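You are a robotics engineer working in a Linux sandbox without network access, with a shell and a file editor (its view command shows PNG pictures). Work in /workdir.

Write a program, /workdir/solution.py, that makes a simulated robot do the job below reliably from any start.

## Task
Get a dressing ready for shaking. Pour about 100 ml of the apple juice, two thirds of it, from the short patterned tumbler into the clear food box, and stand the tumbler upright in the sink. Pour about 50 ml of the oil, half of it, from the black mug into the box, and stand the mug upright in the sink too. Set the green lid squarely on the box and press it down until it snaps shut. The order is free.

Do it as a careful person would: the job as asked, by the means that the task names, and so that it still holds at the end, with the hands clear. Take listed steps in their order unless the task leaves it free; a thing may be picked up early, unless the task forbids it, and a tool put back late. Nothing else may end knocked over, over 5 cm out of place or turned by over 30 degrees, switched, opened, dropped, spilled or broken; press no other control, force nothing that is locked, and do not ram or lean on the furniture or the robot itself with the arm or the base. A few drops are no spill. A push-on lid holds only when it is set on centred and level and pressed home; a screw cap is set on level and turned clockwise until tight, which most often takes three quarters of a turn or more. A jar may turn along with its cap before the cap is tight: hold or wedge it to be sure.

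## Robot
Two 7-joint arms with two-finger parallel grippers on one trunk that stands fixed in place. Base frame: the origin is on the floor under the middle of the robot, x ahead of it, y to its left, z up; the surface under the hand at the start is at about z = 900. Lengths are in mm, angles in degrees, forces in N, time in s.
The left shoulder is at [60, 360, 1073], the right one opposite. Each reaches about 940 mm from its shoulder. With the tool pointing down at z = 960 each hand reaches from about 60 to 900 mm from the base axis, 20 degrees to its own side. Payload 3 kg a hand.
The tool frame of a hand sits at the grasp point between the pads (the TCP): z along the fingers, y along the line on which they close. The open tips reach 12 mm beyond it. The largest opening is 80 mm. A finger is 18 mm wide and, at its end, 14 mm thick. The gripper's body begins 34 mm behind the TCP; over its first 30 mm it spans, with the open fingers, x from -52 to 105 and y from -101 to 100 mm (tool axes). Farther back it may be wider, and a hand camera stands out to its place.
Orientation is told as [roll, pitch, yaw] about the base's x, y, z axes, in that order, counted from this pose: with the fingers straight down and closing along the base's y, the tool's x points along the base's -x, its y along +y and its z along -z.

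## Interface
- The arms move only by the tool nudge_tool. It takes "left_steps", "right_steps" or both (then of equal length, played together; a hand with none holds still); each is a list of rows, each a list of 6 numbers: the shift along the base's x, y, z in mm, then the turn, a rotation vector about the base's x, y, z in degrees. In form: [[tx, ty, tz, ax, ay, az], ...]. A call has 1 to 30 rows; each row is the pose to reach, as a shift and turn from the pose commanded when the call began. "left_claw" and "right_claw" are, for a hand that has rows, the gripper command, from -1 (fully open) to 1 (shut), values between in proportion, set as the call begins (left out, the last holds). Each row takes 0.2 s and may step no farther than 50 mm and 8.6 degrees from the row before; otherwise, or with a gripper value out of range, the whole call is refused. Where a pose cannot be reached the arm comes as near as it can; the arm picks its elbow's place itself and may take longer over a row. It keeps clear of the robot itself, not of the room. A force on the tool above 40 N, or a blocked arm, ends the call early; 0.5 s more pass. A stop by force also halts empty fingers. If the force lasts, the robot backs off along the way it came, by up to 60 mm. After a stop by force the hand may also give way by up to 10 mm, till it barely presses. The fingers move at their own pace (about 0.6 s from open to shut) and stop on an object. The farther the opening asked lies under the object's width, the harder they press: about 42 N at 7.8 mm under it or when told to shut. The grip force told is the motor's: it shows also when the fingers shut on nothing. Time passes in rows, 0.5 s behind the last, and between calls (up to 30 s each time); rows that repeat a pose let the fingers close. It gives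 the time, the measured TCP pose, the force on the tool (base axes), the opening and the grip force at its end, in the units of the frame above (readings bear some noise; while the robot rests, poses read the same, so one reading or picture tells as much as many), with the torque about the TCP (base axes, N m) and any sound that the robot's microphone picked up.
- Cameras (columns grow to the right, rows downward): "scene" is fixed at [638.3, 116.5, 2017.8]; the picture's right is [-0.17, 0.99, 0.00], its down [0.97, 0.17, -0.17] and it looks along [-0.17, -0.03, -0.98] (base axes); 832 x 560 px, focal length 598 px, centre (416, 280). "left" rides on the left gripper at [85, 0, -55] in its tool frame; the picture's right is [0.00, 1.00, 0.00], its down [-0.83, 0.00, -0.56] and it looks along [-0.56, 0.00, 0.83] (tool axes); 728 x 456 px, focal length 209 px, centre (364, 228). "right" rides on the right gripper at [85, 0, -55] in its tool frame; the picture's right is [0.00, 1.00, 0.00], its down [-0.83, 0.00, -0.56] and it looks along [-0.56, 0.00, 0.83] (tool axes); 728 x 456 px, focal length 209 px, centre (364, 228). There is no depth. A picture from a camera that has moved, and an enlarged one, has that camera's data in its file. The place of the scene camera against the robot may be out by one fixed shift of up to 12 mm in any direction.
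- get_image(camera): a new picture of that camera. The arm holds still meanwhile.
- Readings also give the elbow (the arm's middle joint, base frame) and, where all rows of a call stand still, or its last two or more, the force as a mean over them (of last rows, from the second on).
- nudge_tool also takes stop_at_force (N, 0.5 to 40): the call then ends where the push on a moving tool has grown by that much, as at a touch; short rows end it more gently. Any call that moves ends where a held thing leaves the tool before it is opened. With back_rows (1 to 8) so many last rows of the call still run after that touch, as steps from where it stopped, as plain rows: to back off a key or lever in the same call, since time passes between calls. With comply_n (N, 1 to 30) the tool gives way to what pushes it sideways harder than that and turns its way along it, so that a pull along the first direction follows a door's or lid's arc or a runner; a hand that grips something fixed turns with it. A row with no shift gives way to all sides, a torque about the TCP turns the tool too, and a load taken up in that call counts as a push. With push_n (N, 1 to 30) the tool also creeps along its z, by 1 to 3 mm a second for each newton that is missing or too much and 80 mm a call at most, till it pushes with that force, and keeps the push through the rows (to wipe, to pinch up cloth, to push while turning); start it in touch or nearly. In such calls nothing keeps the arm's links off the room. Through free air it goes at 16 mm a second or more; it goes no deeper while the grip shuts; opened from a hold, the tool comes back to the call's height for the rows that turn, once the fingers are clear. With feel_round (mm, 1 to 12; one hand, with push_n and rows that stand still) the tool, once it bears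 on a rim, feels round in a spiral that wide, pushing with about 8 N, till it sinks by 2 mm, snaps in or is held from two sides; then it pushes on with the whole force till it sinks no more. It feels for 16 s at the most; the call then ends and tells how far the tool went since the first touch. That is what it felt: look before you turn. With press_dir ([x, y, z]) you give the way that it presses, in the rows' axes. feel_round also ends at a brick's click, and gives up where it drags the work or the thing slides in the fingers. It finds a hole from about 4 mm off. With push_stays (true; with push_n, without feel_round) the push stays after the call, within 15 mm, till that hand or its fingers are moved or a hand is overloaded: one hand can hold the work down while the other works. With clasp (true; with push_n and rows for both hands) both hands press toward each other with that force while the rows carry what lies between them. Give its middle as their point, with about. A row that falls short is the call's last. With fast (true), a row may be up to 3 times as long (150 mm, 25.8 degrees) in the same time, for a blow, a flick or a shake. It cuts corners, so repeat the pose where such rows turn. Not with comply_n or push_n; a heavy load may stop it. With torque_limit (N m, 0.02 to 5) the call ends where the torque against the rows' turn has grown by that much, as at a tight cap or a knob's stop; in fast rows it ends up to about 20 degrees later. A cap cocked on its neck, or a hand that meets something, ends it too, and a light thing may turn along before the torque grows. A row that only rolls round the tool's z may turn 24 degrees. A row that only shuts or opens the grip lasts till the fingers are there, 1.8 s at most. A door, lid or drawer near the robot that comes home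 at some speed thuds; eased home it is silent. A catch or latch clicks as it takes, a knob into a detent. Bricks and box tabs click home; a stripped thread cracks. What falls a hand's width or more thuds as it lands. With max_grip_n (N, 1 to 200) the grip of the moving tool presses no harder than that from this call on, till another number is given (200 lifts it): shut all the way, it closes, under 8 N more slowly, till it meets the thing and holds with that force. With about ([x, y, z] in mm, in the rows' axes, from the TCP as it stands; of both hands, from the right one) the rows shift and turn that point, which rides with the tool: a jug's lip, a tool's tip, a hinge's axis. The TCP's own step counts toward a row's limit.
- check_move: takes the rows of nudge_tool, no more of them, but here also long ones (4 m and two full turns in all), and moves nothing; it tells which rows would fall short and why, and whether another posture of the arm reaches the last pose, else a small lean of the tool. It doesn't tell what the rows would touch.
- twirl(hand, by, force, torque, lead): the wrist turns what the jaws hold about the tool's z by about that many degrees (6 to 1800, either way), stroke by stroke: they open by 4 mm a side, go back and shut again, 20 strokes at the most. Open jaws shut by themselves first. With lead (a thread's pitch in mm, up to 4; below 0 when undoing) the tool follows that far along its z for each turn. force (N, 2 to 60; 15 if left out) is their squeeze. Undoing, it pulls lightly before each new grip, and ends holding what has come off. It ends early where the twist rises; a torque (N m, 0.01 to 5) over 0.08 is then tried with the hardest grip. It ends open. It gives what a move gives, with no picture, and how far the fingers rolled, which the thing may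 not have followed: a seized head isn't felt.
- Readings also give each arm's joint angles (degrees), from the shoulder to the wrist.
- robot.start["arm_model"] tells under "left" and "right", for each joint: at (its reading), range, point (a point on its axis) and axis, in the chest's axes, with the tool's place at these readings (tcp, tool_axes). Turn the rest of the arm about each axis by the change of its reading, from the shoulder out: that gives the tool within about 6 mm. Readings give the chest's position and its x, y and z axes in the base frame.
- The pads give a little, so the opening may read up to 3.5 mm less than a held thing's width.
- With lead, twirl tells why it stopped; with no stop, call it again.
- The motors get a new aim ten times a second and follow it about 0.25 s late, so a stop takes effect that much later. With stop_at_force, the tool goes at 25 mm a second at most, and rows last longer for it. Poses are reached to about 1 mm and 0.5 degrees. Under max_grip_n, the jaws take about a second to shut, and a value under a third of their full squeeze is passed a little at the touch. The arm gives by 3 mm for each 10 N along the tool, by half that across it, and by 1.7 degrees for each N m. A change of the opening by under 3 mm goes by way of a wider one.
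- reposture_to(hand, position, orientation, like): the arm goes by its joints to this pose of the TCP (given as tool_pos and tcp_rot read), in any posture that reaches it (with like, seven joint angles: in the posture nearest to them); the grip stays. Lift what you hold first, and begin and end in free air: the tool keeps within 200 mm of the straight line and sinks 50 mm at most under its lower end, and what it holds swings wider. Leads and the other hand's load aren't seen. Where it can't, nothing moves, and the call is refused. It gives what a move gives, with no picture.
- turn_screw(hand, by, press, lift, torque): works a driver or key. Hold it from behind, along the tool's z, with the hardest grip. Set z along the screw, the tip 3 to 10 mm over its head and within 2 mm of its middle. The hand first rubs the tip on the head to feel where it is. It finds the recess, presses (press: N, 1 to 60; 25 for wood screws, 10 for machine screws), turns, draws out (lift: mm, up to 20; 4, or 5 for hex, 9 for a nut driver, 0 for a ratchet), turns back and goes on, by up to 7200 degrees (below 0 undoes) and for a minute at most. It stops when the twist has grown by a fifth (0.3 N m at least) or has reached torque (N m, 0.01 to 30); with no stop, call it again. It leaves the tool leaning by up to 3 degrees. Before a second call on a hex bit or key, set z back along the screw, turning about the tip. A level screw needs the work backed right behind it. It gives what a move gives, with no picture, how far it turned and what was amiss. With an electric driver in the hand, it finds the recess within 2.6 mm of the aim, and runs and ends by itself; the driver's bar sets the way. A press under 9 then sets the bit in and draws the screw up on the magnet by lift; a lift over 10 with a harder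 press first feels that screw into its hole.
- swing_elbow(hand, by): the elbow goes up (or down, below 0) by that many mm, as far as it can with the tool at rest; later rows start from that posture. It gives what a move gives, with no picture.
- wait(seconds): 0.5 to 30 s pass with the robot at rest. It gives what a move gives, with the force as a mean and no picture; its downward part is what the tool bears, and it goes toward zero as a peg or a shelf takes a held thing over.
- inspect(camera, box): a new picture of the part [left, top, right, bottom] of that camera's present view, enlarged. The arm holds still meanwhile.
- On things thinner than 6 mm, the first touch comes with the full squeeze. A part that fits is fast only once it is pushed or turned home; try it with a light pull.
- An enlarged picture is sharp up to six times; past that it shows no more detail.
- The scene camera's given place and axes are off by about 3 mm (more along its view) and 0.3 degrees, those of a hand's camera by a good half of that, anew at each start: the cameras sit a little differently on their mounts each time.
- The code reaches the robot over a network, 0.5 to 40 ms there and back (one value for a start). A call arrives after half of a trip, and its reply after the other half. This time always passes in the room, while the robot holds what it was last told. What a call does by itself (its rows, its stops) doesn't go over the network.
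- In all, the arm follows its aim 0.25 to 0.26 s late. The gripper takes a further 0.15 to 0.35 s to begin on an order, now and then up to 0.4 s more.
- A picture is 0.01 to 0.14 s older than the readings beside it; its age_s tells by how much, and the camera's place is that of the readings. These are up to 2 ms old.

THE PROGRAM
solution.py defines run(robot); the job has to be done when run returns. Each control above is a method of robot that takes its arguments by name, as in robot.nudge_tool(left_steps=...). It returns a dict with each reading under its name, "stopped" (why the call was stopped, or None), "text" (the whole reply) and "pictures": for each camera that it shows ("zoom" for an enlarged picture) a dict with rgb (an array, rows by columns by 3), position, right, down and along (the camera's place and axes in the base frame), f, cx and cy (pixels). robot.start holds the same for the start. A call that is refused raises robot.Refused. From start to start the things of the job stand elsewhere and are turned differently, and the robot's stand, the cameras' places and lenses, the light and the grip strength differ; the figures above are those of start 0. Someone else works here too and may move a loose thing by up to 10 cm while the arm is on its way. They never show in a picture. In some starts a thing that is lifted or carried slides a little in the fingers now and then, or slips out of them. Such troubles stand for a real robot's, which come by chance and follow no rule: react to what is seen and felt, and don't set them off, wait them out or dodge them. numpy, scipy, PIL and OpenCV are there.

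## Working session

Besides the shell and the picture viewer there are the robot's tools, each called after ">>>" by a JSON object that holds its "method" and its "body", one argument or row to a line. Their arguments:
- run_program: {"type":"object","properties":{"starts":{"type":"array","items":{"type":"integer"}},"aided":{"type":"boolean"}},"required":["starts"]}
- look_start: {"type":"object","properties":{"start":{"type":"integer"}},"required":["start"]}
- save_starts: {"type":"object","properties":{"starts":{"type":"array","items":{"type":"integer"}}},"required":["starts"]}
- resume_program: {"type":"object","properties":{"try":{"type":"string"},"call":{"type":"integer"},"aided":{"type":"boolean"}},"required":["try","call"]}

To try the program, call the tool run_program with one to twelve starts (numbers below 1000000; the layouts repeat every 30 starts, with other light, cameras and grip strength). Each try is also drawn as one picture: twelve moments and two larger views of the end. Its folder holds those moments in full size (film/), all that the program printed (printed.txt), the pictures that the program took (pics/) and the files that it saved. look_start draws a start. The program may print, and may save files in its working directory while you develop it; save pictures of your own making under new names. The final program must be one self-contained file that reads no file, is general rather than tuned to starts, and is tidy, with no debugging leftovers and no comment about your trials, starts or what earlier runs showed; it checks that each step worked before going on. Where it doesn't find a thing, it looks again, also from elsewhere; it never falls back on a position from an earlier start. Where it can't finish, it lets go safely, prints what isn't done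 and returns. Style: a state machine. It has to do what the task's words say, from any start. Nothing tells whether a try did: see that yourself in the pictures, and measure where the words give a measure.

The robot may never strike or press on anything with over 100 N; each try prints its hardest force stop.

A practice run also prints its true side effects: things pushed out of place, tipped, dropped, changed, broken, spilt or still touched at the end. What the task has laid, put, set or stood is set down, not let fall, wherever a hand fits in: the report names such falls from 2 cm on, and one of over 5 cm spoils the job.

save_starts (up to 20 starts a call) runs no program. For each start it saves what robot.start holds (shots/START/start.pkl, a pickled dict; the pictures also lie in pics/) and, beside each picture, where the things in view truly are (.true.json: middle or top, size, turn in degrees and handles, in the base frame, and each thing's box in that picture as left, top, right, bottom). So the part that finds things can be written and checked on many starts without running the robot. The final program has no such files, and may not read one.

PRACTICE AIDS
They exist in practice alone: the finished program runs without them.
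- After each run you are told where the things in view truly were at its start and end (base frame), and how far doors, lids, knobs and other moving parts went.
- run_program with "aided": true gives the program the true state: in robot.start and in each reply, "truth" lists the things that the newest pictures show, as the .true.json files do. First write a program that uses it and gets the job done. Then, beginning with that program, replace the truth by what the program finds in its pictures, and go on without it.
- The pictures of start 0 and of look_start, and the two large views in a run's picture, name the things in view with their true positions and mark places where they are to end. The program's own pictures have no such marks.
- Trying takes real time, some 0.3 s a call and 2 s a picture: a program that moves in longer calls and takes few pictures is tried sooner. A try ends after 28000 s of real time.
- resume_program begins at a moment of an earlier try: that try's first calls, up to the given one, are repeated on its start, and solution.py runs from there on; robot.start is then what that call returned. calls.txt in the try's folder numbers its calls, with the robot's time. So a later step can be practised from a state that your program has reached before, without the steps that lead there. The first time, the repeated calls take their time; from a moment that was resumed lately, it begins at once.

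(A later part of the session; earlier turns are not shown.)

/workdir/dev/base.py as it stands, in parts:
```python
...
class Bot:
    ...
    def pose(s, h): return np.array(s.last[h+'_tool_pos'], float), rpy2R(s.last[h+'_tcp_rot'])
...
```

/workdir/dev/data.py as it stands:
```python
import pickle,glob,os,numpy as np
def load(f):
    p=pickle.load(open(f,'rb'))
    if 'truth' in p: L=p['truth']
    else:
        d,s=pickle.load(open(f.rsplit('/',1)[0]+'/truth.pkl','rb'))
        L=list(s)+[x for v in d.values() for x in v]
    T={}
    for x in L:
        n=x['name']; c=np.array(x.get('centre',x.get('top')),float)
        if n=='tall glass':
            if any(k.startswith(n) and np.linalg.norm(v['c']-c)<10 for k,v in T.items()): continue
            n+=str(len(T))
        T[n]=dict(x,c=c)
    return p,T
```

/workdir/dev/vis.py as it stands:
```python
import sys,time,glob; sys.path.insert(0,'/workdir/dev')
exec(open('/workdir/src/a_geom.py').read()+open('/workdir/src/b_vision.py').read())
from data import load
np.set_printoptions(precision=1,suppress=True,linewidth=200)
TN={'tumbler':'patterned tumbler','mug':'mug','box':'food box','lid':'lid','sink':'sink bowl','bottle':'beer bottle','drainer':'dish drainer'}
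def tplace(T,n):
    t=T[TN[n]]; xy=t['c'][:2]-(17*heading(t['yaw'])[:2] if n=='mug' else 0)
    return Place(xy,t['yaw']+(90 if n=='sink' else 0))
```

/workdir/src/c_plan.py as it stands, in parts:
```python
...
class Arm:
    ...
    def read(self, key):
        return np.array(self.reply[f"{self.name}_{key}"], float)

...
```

```bash
cd /workdir; cat > src/a_geom.py <<'EOF'
"""Pour juice and oil into the food box, stand both cups in the sink and snap the lid on.

The left hand pinches each cup by its rim and pours by weight; the right hand sets the lid.
Everything is found with the hand cameras. Lengths are in mm, angles in degrees, forces in N.
"""
from dataclasses import dataclass, replace

import cv2
import numpy as np
from scipy.ndimage import gaussian_filter1d
from scipy.optimize import least_squares
from scipy.spatial.transform import Rotation

COUNTER = 900.0
SINK_FLOOR = COUNTER - 150.0
BOX_TOP = COUNTER + 61.0
GRAMS_PER_N = 1000 / 9.81
FINGERS_DOWN = np.diag([-1.0, 1.0, -1.0])
CAMERA = np.array([85.0, 0.0, -55.0])  # in the tool frame
UP = np.array([0.0, 0.0, 1.0])


@dataclass(frozen=True)
class Cup:
    name: str
    liquid: str
    radius: float  # at the rim
    height: float
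    taper: float  # lean of the wall
    depth: float  # of the pinch under the rim
    density: float  # g per ml
    dose: float  # ml to pour
    tilt: float  # at which about that much has run out
    ml_per_degree: float
    weighing: float  # seconds
    sink_side: int  # the half of the sink that it goes to


TUMBLER = Cup("tumbler", "juice", 41.0, 93.0, 5.0, 23.0, 1.04, 100.0, 70.0, 4.8, 15.0, -1)
MUG = Cup("mug", "oil", 40.0, 82.0, 0.0, 29.0, 0.92, 50.0, 71.0, 4.3, 30.0, 1)


class Trouble(Exception):
    """A step did not work."""


# ---------------------------------------------------------------------------------- geometry
# A pose is [x, y, z, yaw, lean x, lean y]: fingers down, leaned about a level axis, then yawed.

def wrap(angle, period=360.0):
    return (angle + period / 2) % period - period / 2


def heading(angle):
    return np.array([np.cos(np.radians(angle)), np.sin(np.radians(angle)), 0.0])


def bearing(vector):
    return np.degrees(np.arctan2(vector[1], vector[0]))


def distance(first, second):
    return float(np.linalg.norm(np.subtract(first[:2], second[:2])))


def turn(rotation_vector):
    return Rotation.from_rotvec(np.radians(rotation_vector)).as_matrix()


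def turn_between(start, end):
    return np.degrees(Rotation.from_matrix(end @ np.swapaxes(start, -1, -2)).as_rotvec())


def axes_of(poses):
    poses = np.asarray(poses, float)
    flat = poses.reshape(-1, 6)
    lean = np.c_[flat[:, 4:], np.zeros(len(flat))]
    axes = turn(flat[:, 3:4] * UP) @ turn(lean) @ FINGERS_DOWN
    return axes.reshape(poses.shape[:-1] + (3, 3))


def pose_of(position, axes, near_yaw):
    rotation = axes @ FINGERS_DOWN
    yaw = bearing((rotation[0, 0] + rotation[1, 1], rotation[1, 0] - rotation[0, 1]))
    lean = turn_between(np.eye(3), turn(-yaw * UP) @ rotation)
    return np.r_[position, near_yaw + wrap(yaw - near_yaw), lean[:2]]


def at_height(pose, z):
    return np.r_[pose[:2], z, pose[3:]]


def shifted(pose, shift):
    return np.r_[pose[:3] + shift, pose[3:]]


def outline(length, width, corner, count=48):
    """Evenly spaced points and outward normals of a rounded rectangle with these half sizes."""
    angles = np.radians(np.concatenate([np.linspace(a, a + 90, 16) for a in range(0, 361, 90)])[:65])
    normals = np.c_[np.cos(angles), np.sin(angles)]
    quadrants = np.repeat([(1, 1), (-1, 1), (-1, -1), (1, -1), (1, 1)], 16, 0)[:65]
    points = quadrants * [length - corner, width - corner] + corner * normals
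    way = np.r_[0, np.cumsum(np.linalg.norm(np.diff(points, axis=0), axis=1))]
    stops = (np.arange(count) + 0.5) / count * way[-1]
    return [np.stack([np.interp(stops, way, column) for column in curve.T], 1) for curve in (points, normals)]


def circle(radius, count=32):
    return outline(radius, radius, radius, count)


def beads(curve, z, radius):
    """Spheres [x, y, z, radius] along a level curve."""
    return np.c_[curve[0], np.tile([z, radius], (len(curve[0]), 1))]


@dataclass
class Place:
    """Where a thing stands: its middle and its turn (long side, or handle)."""
    xy: np.ndarray
    yaw: float = 0.0

    def point(self, along=0.0, across=0.0, z=0.0):
        return np.r_[self.xy, z] + along * heading(self.yaw) + across * heading(self.yaw + 90)

    def gap(self, points, half, corner):
        """Level distance of points from a rounded rectangle standing here; below 0 inside."""
        offset = points[..., :2] - self.xy
        a = np.abs(offset @ heading(self.yaw)[:2]) - half[0] + corner
        b = np.abs(offset @ heading(self.yaw + 90)[:2]) - half[1] + corner
        return np.hypot(np.maximum(a, 0), np.maximum(b, 0)) + np.minimum(np.maximum(a, b), 0) - corner


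@dataclass
class Frame:
    """A position and axes in space; a @ b is b, given in a, seen from outside a."""
    origin: np.ndarray
    axes: np.ndarray

    @classmethod
    def of(cls, pose):
        return cls(pose[:3], axes_of(pose))

    def __matmul__(self, other):
        return Frame(self.origin + self.axes @ other.origin, self.axes @ other.axes)

    def inverse(self):
        return Frame(-self.origin @ self.axes, self.axes.T)

    def points(self, local):
        return self.origin + np.asarray(local, float) @ self.axes.T

    @property
    def place(self):
        return Place(self.origin[:2], bearing(self.axes[:, 0]))

    @property
    def tilt(self):
        return np.degrees(np.arccos(min(self.axes[2, 2], 1.0)))

EOF
cat > src/b_vision.py <<'EOF'

# ------------------------------------------------------------------------------------ vision

class View:
    """A picture split into layers of lightness and tint that hardly depend on the exposure."""

    def __init__(self, picture):
        self.position = np.array(picture["position"], float)
        self.basis = np.array([picture["right"], picture["down"], picture["along"]], float)
        self.focal, self.centre = picture["f"], np.array([picture["cx"], picture["cy"]]) - 0.5
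        logs = np.log(picture["rgb"].astype(np.float32) + 10)
        cast = np.median(logs - logs[..., 1:2], (0, 1))
        red, green, blue = (logs - np.clip(cast, -0.12, 0.12)).transpose(2, 0, 1)
        light = (red + green + blue) / 3
        self.layers = {"light": light - np.median(light), "green": green - np.maximum(red, blue),
                       "yellow": np.minimum(red, green) - blue, "red": red - green}

    def project(self, points):
        seen = (points - self.position) @ self.basis.T
        return self.centre + self.focal * seen[..., :2] / np.maximum(seen[..., 2:], 1.0)

    def pixel_size(self, point):
        return max((point - self.position) @ self.basis[2], 30.0) / self.focal

    def sample(self, layer, pixels, blur):
        """The layer at the pixels (rows by columns by 2); NaN outside the picture."""
        soft = cv2.GaussianBlur(self.layers[layer], (0, 0), max(blur, 0.6))
        pixels = np.clip(pixels, -9, 9000).astype(np.float32)
        return cv2.remap(soft, pixels[..., 0], pixels[..., 1], cv2.INTER_LINEAR, borderValue=np.nan)

    def plan(self, layer, centre, line, blur):
        """The layer as seen from straight above, on a level square grid about the centre."""
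        grid = centre + np.stack(np.broadcast_arrays(line[:, None], line, 0.0), -1)
        return self.sample(layer, self.project(grid), blur / self.pixel_size(centre))


@dataclass
class Mark:
    """A level curve on a thing, along which a layer is high, steps down outward, or has a ridge."""
    kind: str
    layer: str
    height: float
    curve: list
    contrast: float  # typical; below 0 for the opposite
    weight: float = 1.0
    width: float = 1.0


@dataclass
class Looks:
    marks: list
    sure: float  # the score from which on it is believed
    yaws: tuple = (0.0,)


def tumbler_looks(poured):
    level = 55 - poured / 3.5
    return Looks([Mark("high", "yellow", level, circle(28, 12), 0.15, 0.5),
                  Mark("high", "yellow", level, circle(12, 6), 0.15, 0.5),
                  Mark("step", "yellow", level, circle(35 - poured / 40), 0.08, width=2),
                  Mark("ridge", "light", 93, circle(40, 48), 0.04, width=2)], 0.40)


LOOKS = {
    "sink": Looks([Mark("step", "light", 2, outline(200, 240, 75, 72), 0.4, width=2),
                   Mark("step", "yellow", 2, outline(200, 240, 75, 72), 0.07, 0.5, 2)], 0.26, (-4, 0, 4)),
    "drainer": Looks([Mark("step", "light", 76, outline(170, 145, 20, 64), 0.4, width=2),
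                      Mark("high", "light", 76, outline(165, 140, 16), 0.7, 0.5),
                      Mark("high", "light", 76, outline(185, 160, 30), -0.7, 0.5)], 0.2, (86, 90, 94)),
    "box": Looks([Mark("step", "light", 60, outline(81, 45, 26), 0.2),
                  Mark("ridge", "light", 61, outline(78.5, 42.5, 23.5), 0.1, width=4),
                  Mark("high", "light", 61, outline(72, 36, 20, 24), 0.4, 0.4),
                  Mark("high", "light", 61, outline(98, 62, 40, 24), -0.6, 0.4)], 0.36, range(0, 180, 6)),
    "lid": Looks([Mark("step", "green", 13, outline(87, 50, 31), 0.15, width=2),
                  Mark("high", "green", 20, outline(70, 33, 20, 24), 0.25)], 0.46, range(0, 180, 10)),
    "mug": Looks([Mark("ridge", "light", 82, circle(38.5), 0.25, width=3),
                  Mark("step", "light", 81, circle(36.5), -0.4),
                  Mark("high", "light", 82, circle(31, 16), -0.5, 0.7)], 0.40),
    "tumbler": tumbler_looks(0.0),
    "glass": Looks([Mark("ridge", "green", 129, circle(41.5, 48), 0.02, width=3),
                    Mark("ridge", "light", 129, circle(41.5, 48), 0.1, 0.5, 3)], 0.24),
    "bottle": Looks([Mark("high", "red", 204, circle(8, 8), 0.3),
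                     Mark("step", "red", 203, circle(13, 16), 0.2),
                     Mark("step", "red", 182, circle(14, 16), 0.2),
                     Mark("step", "red", 147, circle(17.5, 16), -0.2),
                     Mark("step", "light", 105, circle(29, 24), -0.3)], 0.2),
}


def strength(value):
    return np.nan_to_num(value / (1 + np.abs(value)))


def score_map(view, marks, foot, centre, cells, step, yaws):
    """How well the marks fit at each turn and each spot of a square grid about the centre."""
    scores = np.zeros((len(yaws), 2 * cells + 1, 2 * cells + 1), np.float32)
    for mark in marks:
        points, normals = mark.curve
        middle = np.r_[centre, foot + mark.height]
        span = max(mark.width, 1.3 * step, min(1.2 * view.pixel_size(middle), 3.0))
        margin = int((np.linalg.norm(points, axis=1).max() + span) / step) + 2
        line = np.arange(-cells - margin, cells + margin + 1) * step
        plan = view.plan(mark.layer, middle, line, 0.4 * span) / mark.contrast

        def at(offset):
            row, column = margin + np.rint(offset / step).astype(int)
            return plan[row:row + 2 * cells + 1, column:column + 2 * cells + 1]

        for score, yaw in zip(scores, yaws):
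            rotation = turn(yaw * UP)[:2, :2].T
            for point, out in zip(points @ rotation, span * normals @ rotation):
                if mark.kind == "high":
                    value = at(point)
                elif mark.kind == "step":
                    value = at(point - out) - at(point + out)
                else:
                    value = np.maximum(at(point) - np.maximum(at(point - out), at(point + out)), 0)
                score += strength(value) * (mark.weight / len(points))
    return scores / sum(mark.weight for mark in marks)


def locate(views, looks, centre, reach, foot=COUNTER, count=1):
    """The best places of a thing within reach of the centre, each with its score."""

    def best(centre, reach, step, yaws, count=1):
        cells = int(np.ceil(reach / step))
        scores = np.mean([score_map(view, looks.marks, foot, centre, cells, step, yaws) for view in views], 0)
        line = np.arange(-cells, cells + 1) * step
        for _ in range(count):
            k, i, j = np.unravel_index(np.argmax(scores), scores.shape)
            yield Place(centre + np.array([line[i], line[j]]), yaws[k]), float(scores[k, i, j])
            scores[:, np.hypot(line[:, None] - line[i], line - line[j]) < 45] = -1

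    coarse = float(np.clip(reach / 60, 2.0, 4.0))
    spread = np.linspace(-1, 1, 5) * np.diff(looks.yaws)[0] if len(looks.yaws) > 1 else np.zeros(1)
    found = [next(best(place.xy, 2 * coarse, 1.5, place.yaw + 0.7 * spread))
             for place, score in best(centre, reach, coarse, looks.yaws, count + 5) if score > -1]
    found.sort(key=lambda pair: -pair[1])
    return [next(best(place.xy, 2.5, 0.6, place.yaw + 0.2 * spread)) for place, _ in found[:count]]


def handle_evidence(view, xy):
    """For every 1.5 degrees round the mug, how strongly a bar points away from it."""
    line = np.arange(-125, 125, 0.7)
    plan = view.plan("light", np.r_[xy, COUNTER + 68], line, 0.7)
    beside = np.nan_to_num(plan[:, np.abs(line) > 45])
    plan = np.nan_to_num(plan - np.median(beside, 1, keepdims=True))  # without the edges of sink and counter
    radii, angles = np.arange(45, 66, 1.4), np.radians(np.arange(0, 360, 1.5))[:, None]
    columns, rows = ((np.float32(radii * wave(angles)) + 125) / 0.7 for wave in (np.sin, np.cos))
    polar = cv2.remap(plan, columns, rows, cv2.INTER_LINEAR)
    across = np.abs(np.roll(polar, 1, 0) - np.roll(polar, -1, 0))
    along = 2 * np.abs(np.gradient(polar, axis=1))
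    return gaussian_filter1d(strength((across - 2 * along) / 0.4).clip(0).mean(1), 3, mode="wrap")


def fit_lid(view, guess, trust=0.05):
    """Fits the lid to its green outline. Returns its frame and the share of the outline that fits.

    trust weighs the guess: its shifts along the lid's axes, then its turns about them.
    """
    points, normals = outline(86.6, 49.8, 31, 140)
    off_tab = np.abs(points[:, 1]) > 21
    points, normals = points[off_tab], normals[off_tab]
    body = np.array([np.c_[points - inset * normals, np.full(len(points), z)]
                     for inset, z in ((0.0, -8.5), (0.2, 2.8), (4.4, 7.0))])
    index, size = np.arange(len(points)), view.pixel_size(guess.origin)

    def lid(change):
        return guess @ Frame(change[:3], turn(change[3:]))

    def misses(change):
        return np.sum((view.project(lid(change).points(body[level, index])) - edges) * out, 1)[clear] * size

    change = np.zeros(6)
    for search in (12.0, 8.0, 5.0, 3.0, 2.0):
        pixels = view.project(lid(change).points(body))
        tangent = view.project(lid(change).points(body[1] + np.cross(UP, np.c_[normals, 0 * index]))) - pixels[1]
        out = tangent[:, ::-1] * [-1, 1] / np.maximum(np.linalg.norm(tangent, axis=1), 1e-6)[:, None]
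        level = np.sum(pixels * out, -1).argmax(0)
        offsets = np.linspace(-1, 1, 49) * max(search / size, 3.0)
        lines = pixels[level, index][:, None] + offsets[:, None] * out[:, None]
        green = view.sample("green", lines, 1.0)
        edges = lines[index, np.nan_to_num(green[:, :-6] - green[:, 6:]).argmax(1) + 3]
        clear = (green[:, 0] - green[:, -1] > 0.1) & (green[:, -1] < 0.13)
        if clear.sum() < 30:
            return guess, 0.0
        change = least_squares(lambda change: np.r_[misses(change), trust * change], change,
                               loss="cauchy", f_scale=search / 5).x
    return lid(change), np.sum(np.abs(misses(change)) < 1.0) / len(points)

EOF
cat > dev/t2.py <<'EOF'
exec(open('dev/vis.py').read())
fs=sorted(glob.glob('runs/012_start*/lidA.pkl'))+sorted(glob.glob('runs/01[458]*/*lid_hover.pkl'))
gs=sorted(glob.glob('runs/01[458]*/*lid_up.pkl'))+sorted(glob.glob('runs/022*/*_before.pkl'))[:4]
hs=sorted(glob.glob('runs/01[458]*/*lid_done.pkl'))+sorted(glob.glob('runs/01[458]*/*lid_set.pkl'))
for L,trust in ((fs,np.array([.05,.05,.5,2,.05,.05])),(gs,.05),(hs,np.array([.05,.05,.2,.05,.05,.05]))):
    R=[]
    for f in L:
        p,T=load(f); t=T.get('lid')
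        if t is None: continue
        F,q=fit_lid(View(p),Frame(t['c']+[3,-3,0],turn((t['yaw']+2)*UP)),trust)
        R.append([*(F.origin-t['c']),wrap(F.place.yaw-t['yaw']),F.tilt-t['tilt'],np.degrees(F.axes[2,0]),q*100])
    R=np.array(R); print('mean',R.mean(0),'\nsd',R.std(0),'\nmin',R.min(0),'\nmax',R.max(0))
EOF
python3 dev/t2.py
```

```text
mean [-0.9  1.4 -0.5  0.4  3.9 -2.9 87.5] 
sd [1.  1.3 2.  0.3 3.6 1.2 4.2] 
min [-3.3 -0.4 -4.4 -0.3 -0.9 -5.4 81.9] 
max [ 1.1  3.7  3.3  1.1 10.3 -0.1 98.3]
mean [ 1.5  1.7  0.4 -1.2 -0.5 -1.3 76.9] 
sd [0.9 1.3 1.3 1.2 1.3 1.8 7.8] 
min [-0.7  0.  -2.5 -4.6 -4.  -2.4 56. ] 
max [ 3.6  4.3  3.   0.9  1.3  3.5 90.5]
mean [-0.4  1.5  1.7  0.3  1.7  1.5 85.8] 
sd [1.3 1.2 3.1 0.5 3.3 2.3 9.5] 
min [-2.9 -0.7 -3.7 -0.6 -6.6 -3.  62.9] 
max [ 2.3  3.8  7.   1.5  9.8  7.9 97.4]
```

```bash
cd /workdir; ls; ls src dev; cat src/a_geom.py
```

```text
__pycache__
dev
pics
runs
shots
solution.py
src
start0
dev:
base.py
data.py
kin.py
lid2.py
m.png
m2.png
mont.py
mp.py
plan_test.py
slides.py
t.py
t2.py
table.py
vis.py

src:
a_geom.py
b_vision.py
c_plan.py
dbg.py
x_aided1.py
x_aided2.py
x_aided3.py
"""Pour juice and oil into the food box, stand both cups in the sink and snap the lid on.

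The left hand pinches each cup by its rim and pours by weight; the right hand sets the lid.
Everything is found with the hand cameras. Lengths are in mm, angles in degrees, forces in N.
"""
from dataclasses import dataclass, replace

import cv2
import numpy as np
from scipy.ndimage import gaussian_filter1d
from scipy.optimize import least_squares
from scipy.spatial.transform import Rotation

COUNTER = 900.0
SINK_FLOOR = COUNTER - 150.0
BOX_TOP = COUNTER + 61.0
GRAMS_PER_N = 1000 / 9.81
FINGERS_DOWN = np.diag([-1.0, 1.0, -1.0])
CAMERA = np.array([85.0, 0.0, -55.0])  # in the tool frame
UP = np.array([0.0, 0.0, 1.0])


@dataclass(frozen=True)
class Cup:
    name: str
    liquid: str
    radius: float  # at the rim
    height: float
    taper: float  # lean of the wall
    depth: float  # of the pinch under the rim
    density: float  # g per ml
    dose: float  # ml to pour
    tilt: float  # at which about that much has run out
    ml_per_degree: float
    weighing: float  # seconds
    sink_side: int  # the half of the sink that it goes to


TUMBLER = Cup("tumbler", "juice", 41.0, 93.0, 5.0, 23.0, 1.04, 100.0, 70.0, 4.8, 15.0, -1)
MUG = Cup("mug", "oil", 40.0, 82.0, 0.0, 29.0, 0.92, 50.0, 71.0, 4.3, 30.0, 1)


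class Trouble(Exception):
    """A step did not work."""


# ---------------------------------------------------------------------------------- geometry
# A pose is [x, y, z, yaw, lean x, lean y]: fingers down, leaned about a level axis, then yawed.

def wrap(angle, period=360.0):
    return (angle + period / 2) % period - period / 2


def heading(angle):
    return np.array([np.cos(np.radians(angle)), np.sin(np.radians(angle)), 0.0])


def bearing(vector):
    return np.degrees(np.arctan2(vector[1], vector[0]))


def distance(first, second):
    return float(np.linalg.norm(np.subtract(first[:2], second[:2])))


def turn(rotation_vector):
    return Rotation.from_rotvec(np.radians(rotation_vector)).as_matrix()


def turn_between(start, end):
    return np.degrees(Rotation.from_matrix(end @ np.swapaxes(start, -1, -2)).as_rotvec())


def axes_of(poses):
    poses = np.asarray(poses, float)
    flat = poses.reshape(-1, 6)
    lean = np.c_[flat[:, 4:], np.zeros(len(flat))]
    axes = turn(flat[:, 3:4] * UP) @ turn(lean) @ FINGERS_DOWN
    return axes.reshape(poses.shape[:-1] + (3, 3))


def pose_of(position, axes, near_yaw):
    rotation = axes @ FINGERS_DOWN
    yaw = bearing((rotation[0, 0] + rotation[1, 1], rotation[1, 0] - rotation[0, 1]))
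    lean = turn_between(np.eye(3), turn(-yaw * UP) @ rotation)
    return np.r_[position, near_yaw + wrap(yaw - near_yaw), lean[:2]]


def at_height(pose, z):
    return np.r_[pose[:2], z, pose[3:]]


def shifted(pose, shift):
    return np.r_[pose[:3] + shift, pose[3:]]


def outline(length, width, corner, count=48):
    """Evenly spaced points and outward normals of a rounded rectangle with these half sizes."""
    angles = np.radians(np.concatenate([np.linspace(a, a + 90, 16) for a in range(0, 361, 90)])[:65])
    normals = np.c_[np.cos(angles), np.sin(angles)]
    quadrants = np.repeat([(1, 1), (-1, 1), (-1, -1), (1, -1), (1, 1)], 16, 0)[:65]
    points = quadrants * [length - corner, width - corner] + corner * normals
    way = np.r_[0, np.cumsum(np.linalg.norm(np.diff(points, axis=0), axis=1))]
    stops = (np.arange(count) + 0.5) / count * way[-1]
    return [np.stack([np.interp(stops, way, column) for column in curve.T], 1) for curve in (points, normals)]


def circle(radius, count=32):
    return outline(radius, radius, radius, count)


def beads(curve, z, radius):
    """Spheres [x, y, z, radius] along a level curve."""
    return np.c_[curve[0], np.tile([z, radius], (len(curve[0]), 1))]


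@dataclass
class Place:
    """Where a thing stands: its middle and its turn (long side, or handle)."""
    xy: np.ndarray
    yaw: float = 0.0

    def point(self, along=0.0, across=0.0, z=0.0):
        return np.r_[self.xy, z] + along * heading(self.yaw) + across * heading(self.yaw + 90)

    def gap(self, points, half, corner):
        """Level distance of points from a rounded rectangle standing here; below 0 inside."""
        offset = points[..., :2] - self.xy
        a = np.abs(offset @ heading(self.yaw)[:2]) - half[0] + corner
        b = np.abs(offset @ heading(self.yaw + 90)[:2]) - half[1] + corner
        return np.hypot(np.maximum(a, 0), np.maximum(b, 0)) + np.minimum(np.maximum(a, b), 0) - corner


@dataclass
class Frame:
    """A position and axes in space; a @ b is b, given in a, seen from outside a."""
    origin: np.ndarray
    axes: np.ndarray

    @classmethod
    def of(cls, pose):
        return cls(pose[:3], axes_of(pose))

    def __matmul__(self, other):
        return Frame(self.origin + self.axes @ other.origin, self.axes @ other.axes)

    def inverse(self):
        return Frame(-self.origin @ self.axes, self.axes.T)

    def points(self, local):
        return self.origin + np.asarray(local, float) @ self.axes.T

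    @property
    def place(self):
        return Place(self.origin[:2], bearing(self.axes[:, 0]))

    @property
    def tilt(self):
        return np.degrees(np.arccos(min(self.axes[2, 2], 1.0)))
```

```bash
cd /workdir; cat src/b_vision.py
```

```text
# ------------------------------------------------------------------------------------ vision

class View:
    """A picture split into layers of lightness and tint that hardly depend on the exposure."""

    def __init__(self, picture):
        self.position = np.array(picture["position"], float)
        self.basis = np.array([picture["right"], picture["down"], picture["along"]], float)
        self.focal, self.centre = picture["f"], np.array([picture["cx"], picture["cy"]]) - 0.5
        logs = np.log(picture["rgb"].astype(np.float32) + 10)
        cast = np.median(logs - logs[..., 1:2], (0, 1))
        red, green, blue = (logs - np.clip(cast, -0.12, 0.12)).transpose(2, 0, 1)
        light = (red + green + blue) / 3
        self.layers = {"light": light - np.median(light), "green": green - np.maximum(red, blue),
                       "yellow": np.minimum(red, green) - blue, "red": red - green}

    def project(self, points):
        seen = (points - self.position) @ self.basis.T
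        return self.centre + self.focal * seen[..., :2] / np.maximum(seen[..., 2:], 1.0)

    def pixel_size(self, point):
        return max((point - self.position) @ self.basis[2], 30.0) / self.focal

    def sample(self, layer, pixels, blur):
        """The layer at the pixels (rows by columns by 2); NaN outside the picture."""
        soft = cv2.GaussianBlur(self.layers[layer], (0, 0), max(blur, 0.6))
        pixels = np.clip(pixels, -9, 9000).astype(np.float32)
        return cv2.remap(soft, pixels[..., 0], pixels[..., 1], cv2.INTER_LINEAR, borderValue=np.nan)

    def plan(self, layer, centre, line, blur):
        """The layer as seen from straight above, on a level square grid about the centre."""
        grid = centre + np.stack(np.broadcast_arrays(line[:, None], line, 0.0), -1)
        return self.sample(layer, self.project(grid), blur / self.pixel_size(centre))


@dataclass
class Mark:
    """A level curve on a thing, along which a layer is high, steps down outward, or has a ridge."""
    kind: str
    layer: str
    height: float
    curve: list
    contrast: float  # typical; below 0 for the opposite
    weight: float = 1.0
    width: float = 1.0


@dataclass
class Looks:
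    marks: list
    sure: float  # the score from which on it is believed
    yaws: tuple = (0.0,)


def tumbler_looks(poured):
    level = 55 - poured / 3.5
    return Looks([Mark("high", "yellow", level, circle(28, 12), 0.15, 0.5),
                  Mark("high", "yellow", level, circle(12, 6), 0.15, 0.5),
                  Mark("step", "yellow", level, circle(35 - poured / 40), 0.08, width=2),
                  Mark("ridge", "light", 93, circle(40, 48), 0.04, width=2)], 0.40)


LOOKS = {
    "sink": Looks([Mark("step", "light", 2, outline(200, 240, 75, 72), 0.4, width=2),
                   Mark("step", "yellow", 2, outline(200, 240, 75, 72), 0.07, 0.5, 2)], 0.26, (-4, 0, 4)),
    "drainer": Looks([Mark("step", "light", 76, outline(170, 145, 20, 64), 0.4, width=2),
                      Mark("high", "light", 76, outline(165, 140, 16), 0.7, 0.5),
                      Mark("high", "light", 76, outline(185, 160, 30), -0.7, 0.5)], 0.2, (86, 90, 94)),
    "box": Looks([Mark("step", "light", 60, outline(81, 45, 26), 0.2),
                  Mark("ridge", "light", 61, outline(78.5, 42.5, 23.5), 0.1, width=4),
                  Mark("high", "light", 61, outline(72, 36, 20, 24), 0.4, 0.4),
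                  Mark("high", "light", 61, outline(98, 62, 40, 24), -0.6, 0.4)], 0.36, range(0, 180, 6)),
    "lid": Looks([Mark("step", "green", 13, outline(87, 50, 31), 0.15, width=2),
                  Mark("high", "green", 20, outline(70, 33, 20, 24), 0.25)], 0.46, range(0, 180, 10)),
    "mug": Looks([Mark("ridge", "light", 82, circle(38.5), 0.25, width=3),
                  Mark("step", "light", 81, circle(36.5), -0.4),
                  Mark("high", "light", 82, circle(31, 16), -0.5, 0.7)], 0.40),
    "tumbler": tumbler_looks(0.0),
    "glass": Looks([Mark("ridge", "green", 129, circle(41.5, 48), 0.02, width=3),
                    Mark("ridge", "light", 129, circle(41.5, 48), 0.1, 0.5, 3)], 0.24),
    "bottle": Looks([Mark("high", "red", 204, circle(8, 8), 0.3),
                     Mark("step", "red", 203, circle(13, 16), 0.2),
                     Mark("step", "red", 182, circle(14, 16), 0.2),
                     Mark("step", "red", 147, circle(17.5, 16), -0.2),
                     Mark("step", "light", 105, circle(29, 24), -0.3)], 0.2),
}


def strength(value):
    return np.nan_to_num(value / (1 + np.abs(value)))


def score_map(view, marks, foot, centre, cells, step, yaws):
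    """How well the marks fit at each turn and each spot of a square grid about the centre."""
    scores = np.zeros((len(yaws), 2 * cells + 1, 2 * cells + 1), np.float32)
    for mark in marks:
        points, normals = mark.curve
        middle = np.r_[centre, foot + mark.height]
        span = max(mark.width, 1.3 * step, min(1.2 * view.pixel_size(middle), 3.0))
        margin = int((np.linalg.norm(points, axis=1).max() + span) / step) + 2
        line = np.arange(-cells - margin, cells + margin + 1) * step
        plan = view.plan(mark.layer, middle, line, 0.4 * span) / mark.contrast

        def at(offset):
            row, column = margin + np.rint(offset / step).astype(int)
            return plan[row:row + 2 * cells + 1, column:column + 2 * cells + 1]

        for score, yaw in zip(scores, yaws):
            rotation = turn(yaw * UP)[:2, :2].T
            for point, out in zip(points @ rotation, span * normals @ rotation):
                if mark.kind == "high":
                    value = at(point)
                elif mark.kind == "step":
                    value = at(point - out) - at(point + out)
                else:
                    value = np.maximum(at(point) - np.maximum(at(point - out), at(point + out)), 0)
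                score += strength(value) * (mark.weight / len(points))
    return scores / sum(mark.weight for mark in marks)


def locate(views, looks, centre, reach, foot=COUNTER, count=1):
    """The best places of a thing within reach of the centre, each with its score."""

    def best(centre, reach, step, yaws, count=1):
        cells = int(np.ceil(reach / step))
        scores = np.mean([score_map(view, looks.marks, foot, centre, cells, step, yaws) for view in views], 0)
        line = np.arange(-cells, cells + 1) * step
        for _ in range(count):
            k, i, j = np.unravel_index(np.argmax(scores), scores.shape)
            yield Place(centre + np.array([line[i], line[j]]), yaws[k]), float(scores[k, i, j])
            scores[:, np.hypot(line[:, None] - line[i], line - line[j]) < 45] = -1

    coarse = float(np.clip(reach / 60, 2.0, 4.0))
    spread = np.linspace(-1, 1, 5) * np.diff(looks.yaws)[0] if len(looks.yaws) > 1 else np.zeros(1)
    found = [next(best(place.xy, 2 * coarse, 1.5, place.yaw + 0.7 * spread))
             for place, score in best(centre, reach, coarse, looks.yaws, count + 5) if score > -1]
    found.sort(key=lambda pair: -pair[1])
    return [next(best(place.xy, 2.5, 0.6, place.yaw + 0.2 * spread)) for place, _ in found[:count]]


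def handle_evidence(view, xy):
    """For every 1.5 degrees round the mug, how strongly a bar points away from it."""
    line = np.arange(-125, 125, 0.7)
    plan = view.plan("light", np.r_[xy, COUNTER + 68], line, 0.7)
    beside = np.nan_to_num(plan[:, np.abs(line) > 45])
    plan = np.nan_to_num(plan - np.median(beside, 1, keepdims=True))  # without the edges of sink and counter
    radii, angles = np.arange(45, 66, 1.4), np.radians(np.arange(0, 360, 1.5))[:, None]
    columns, rows = ((np.float32(radii * wave(angles)) + 125) / 0.7 for wave in (np.sin, np.cos))
    polar = cv2.remap(plan, columns, rows, cv2.INTER_LINEAR)
    across = np.abs(np.roll(polar, 1, 0) - np.roll(polar, -1, 0))
    along = 2 * np.abs(np.gradient(polar, axis=1))
    return gaussian_filter1d(strength((across - 2 * along) / 0.4).clip(0).mean(1), 3, mode="wrap")


def fit_lid(view, guess, trust=0.05):
    """Fits the lid to its green outline. Returns its frame and the share of the outline that fits.

    trust weighs the guess: its shifts along the lid's axes, then its turns about them.
    """
    points, normals = outline(86.6, 49.8, 31, 140)
    off_tab = np.abs(points[:, 1]) > 21
    points, normals = points[off_tab], normals[off_tab]
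    body = np.array([np.c_[points - inset * normals, np.full(len(points), z)]
                     for inset, z in ((0.0, -8.5), (0.2, 2.8), (4.4, 7.0))])
    index, size = np.arange(len(points)), view.pixel_size(guess.origin)

    def lid(change):
        return guess @ Frame(change[:3], turn(change[3:]))

    def misses(change):
        return np.sum((view.project(lid(change).points(body[level, index])) - edges) * out, 1)[clear] * size

    change = np.zeros(6)
    for search in (12.0, 8.0, 5.0, 3.0, 2.0):
        pixels = view.project(lid(change).points(body))
        tangent = view.project(lid(change).points(body[1] + np.cross(UP, np.c_[normals, 0 * index]))) - pixels[1]
        out = tangent[:, ::-1] * [-1, 1] / np.maximum(np.linalg.norm(tangent, axis=1), 1e-6)[:, None]
        level = np.sum(pixels * out, -1).argmax(0)
        offsets = np.linspace(-1, 1, 49) * max(search / size, 3.0)
        lines = pixels[level, index][:, None] + offsets[:, None] * out[:, None]
        green = view.sample("green", lines, 1.0)
        edges = lines[index, np.nan_to_num(green[:, :-6] - green[:, 6:]).argmax(1) + 3]
        clear = (green[:, 0] - green[:, -1] > 0.1) & (green[:, -1] < 0.13)
        if clear.sum() < 30:
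            return guess, 0.0
        change = least_squares(lambda change: np.r_[misses(change), trust * change], change,
                               loss="cauchy", f_scale=search / 5).x
    return lid(change), np.sum(np.abs(misses(change)) < 1.0) / len(points)
```

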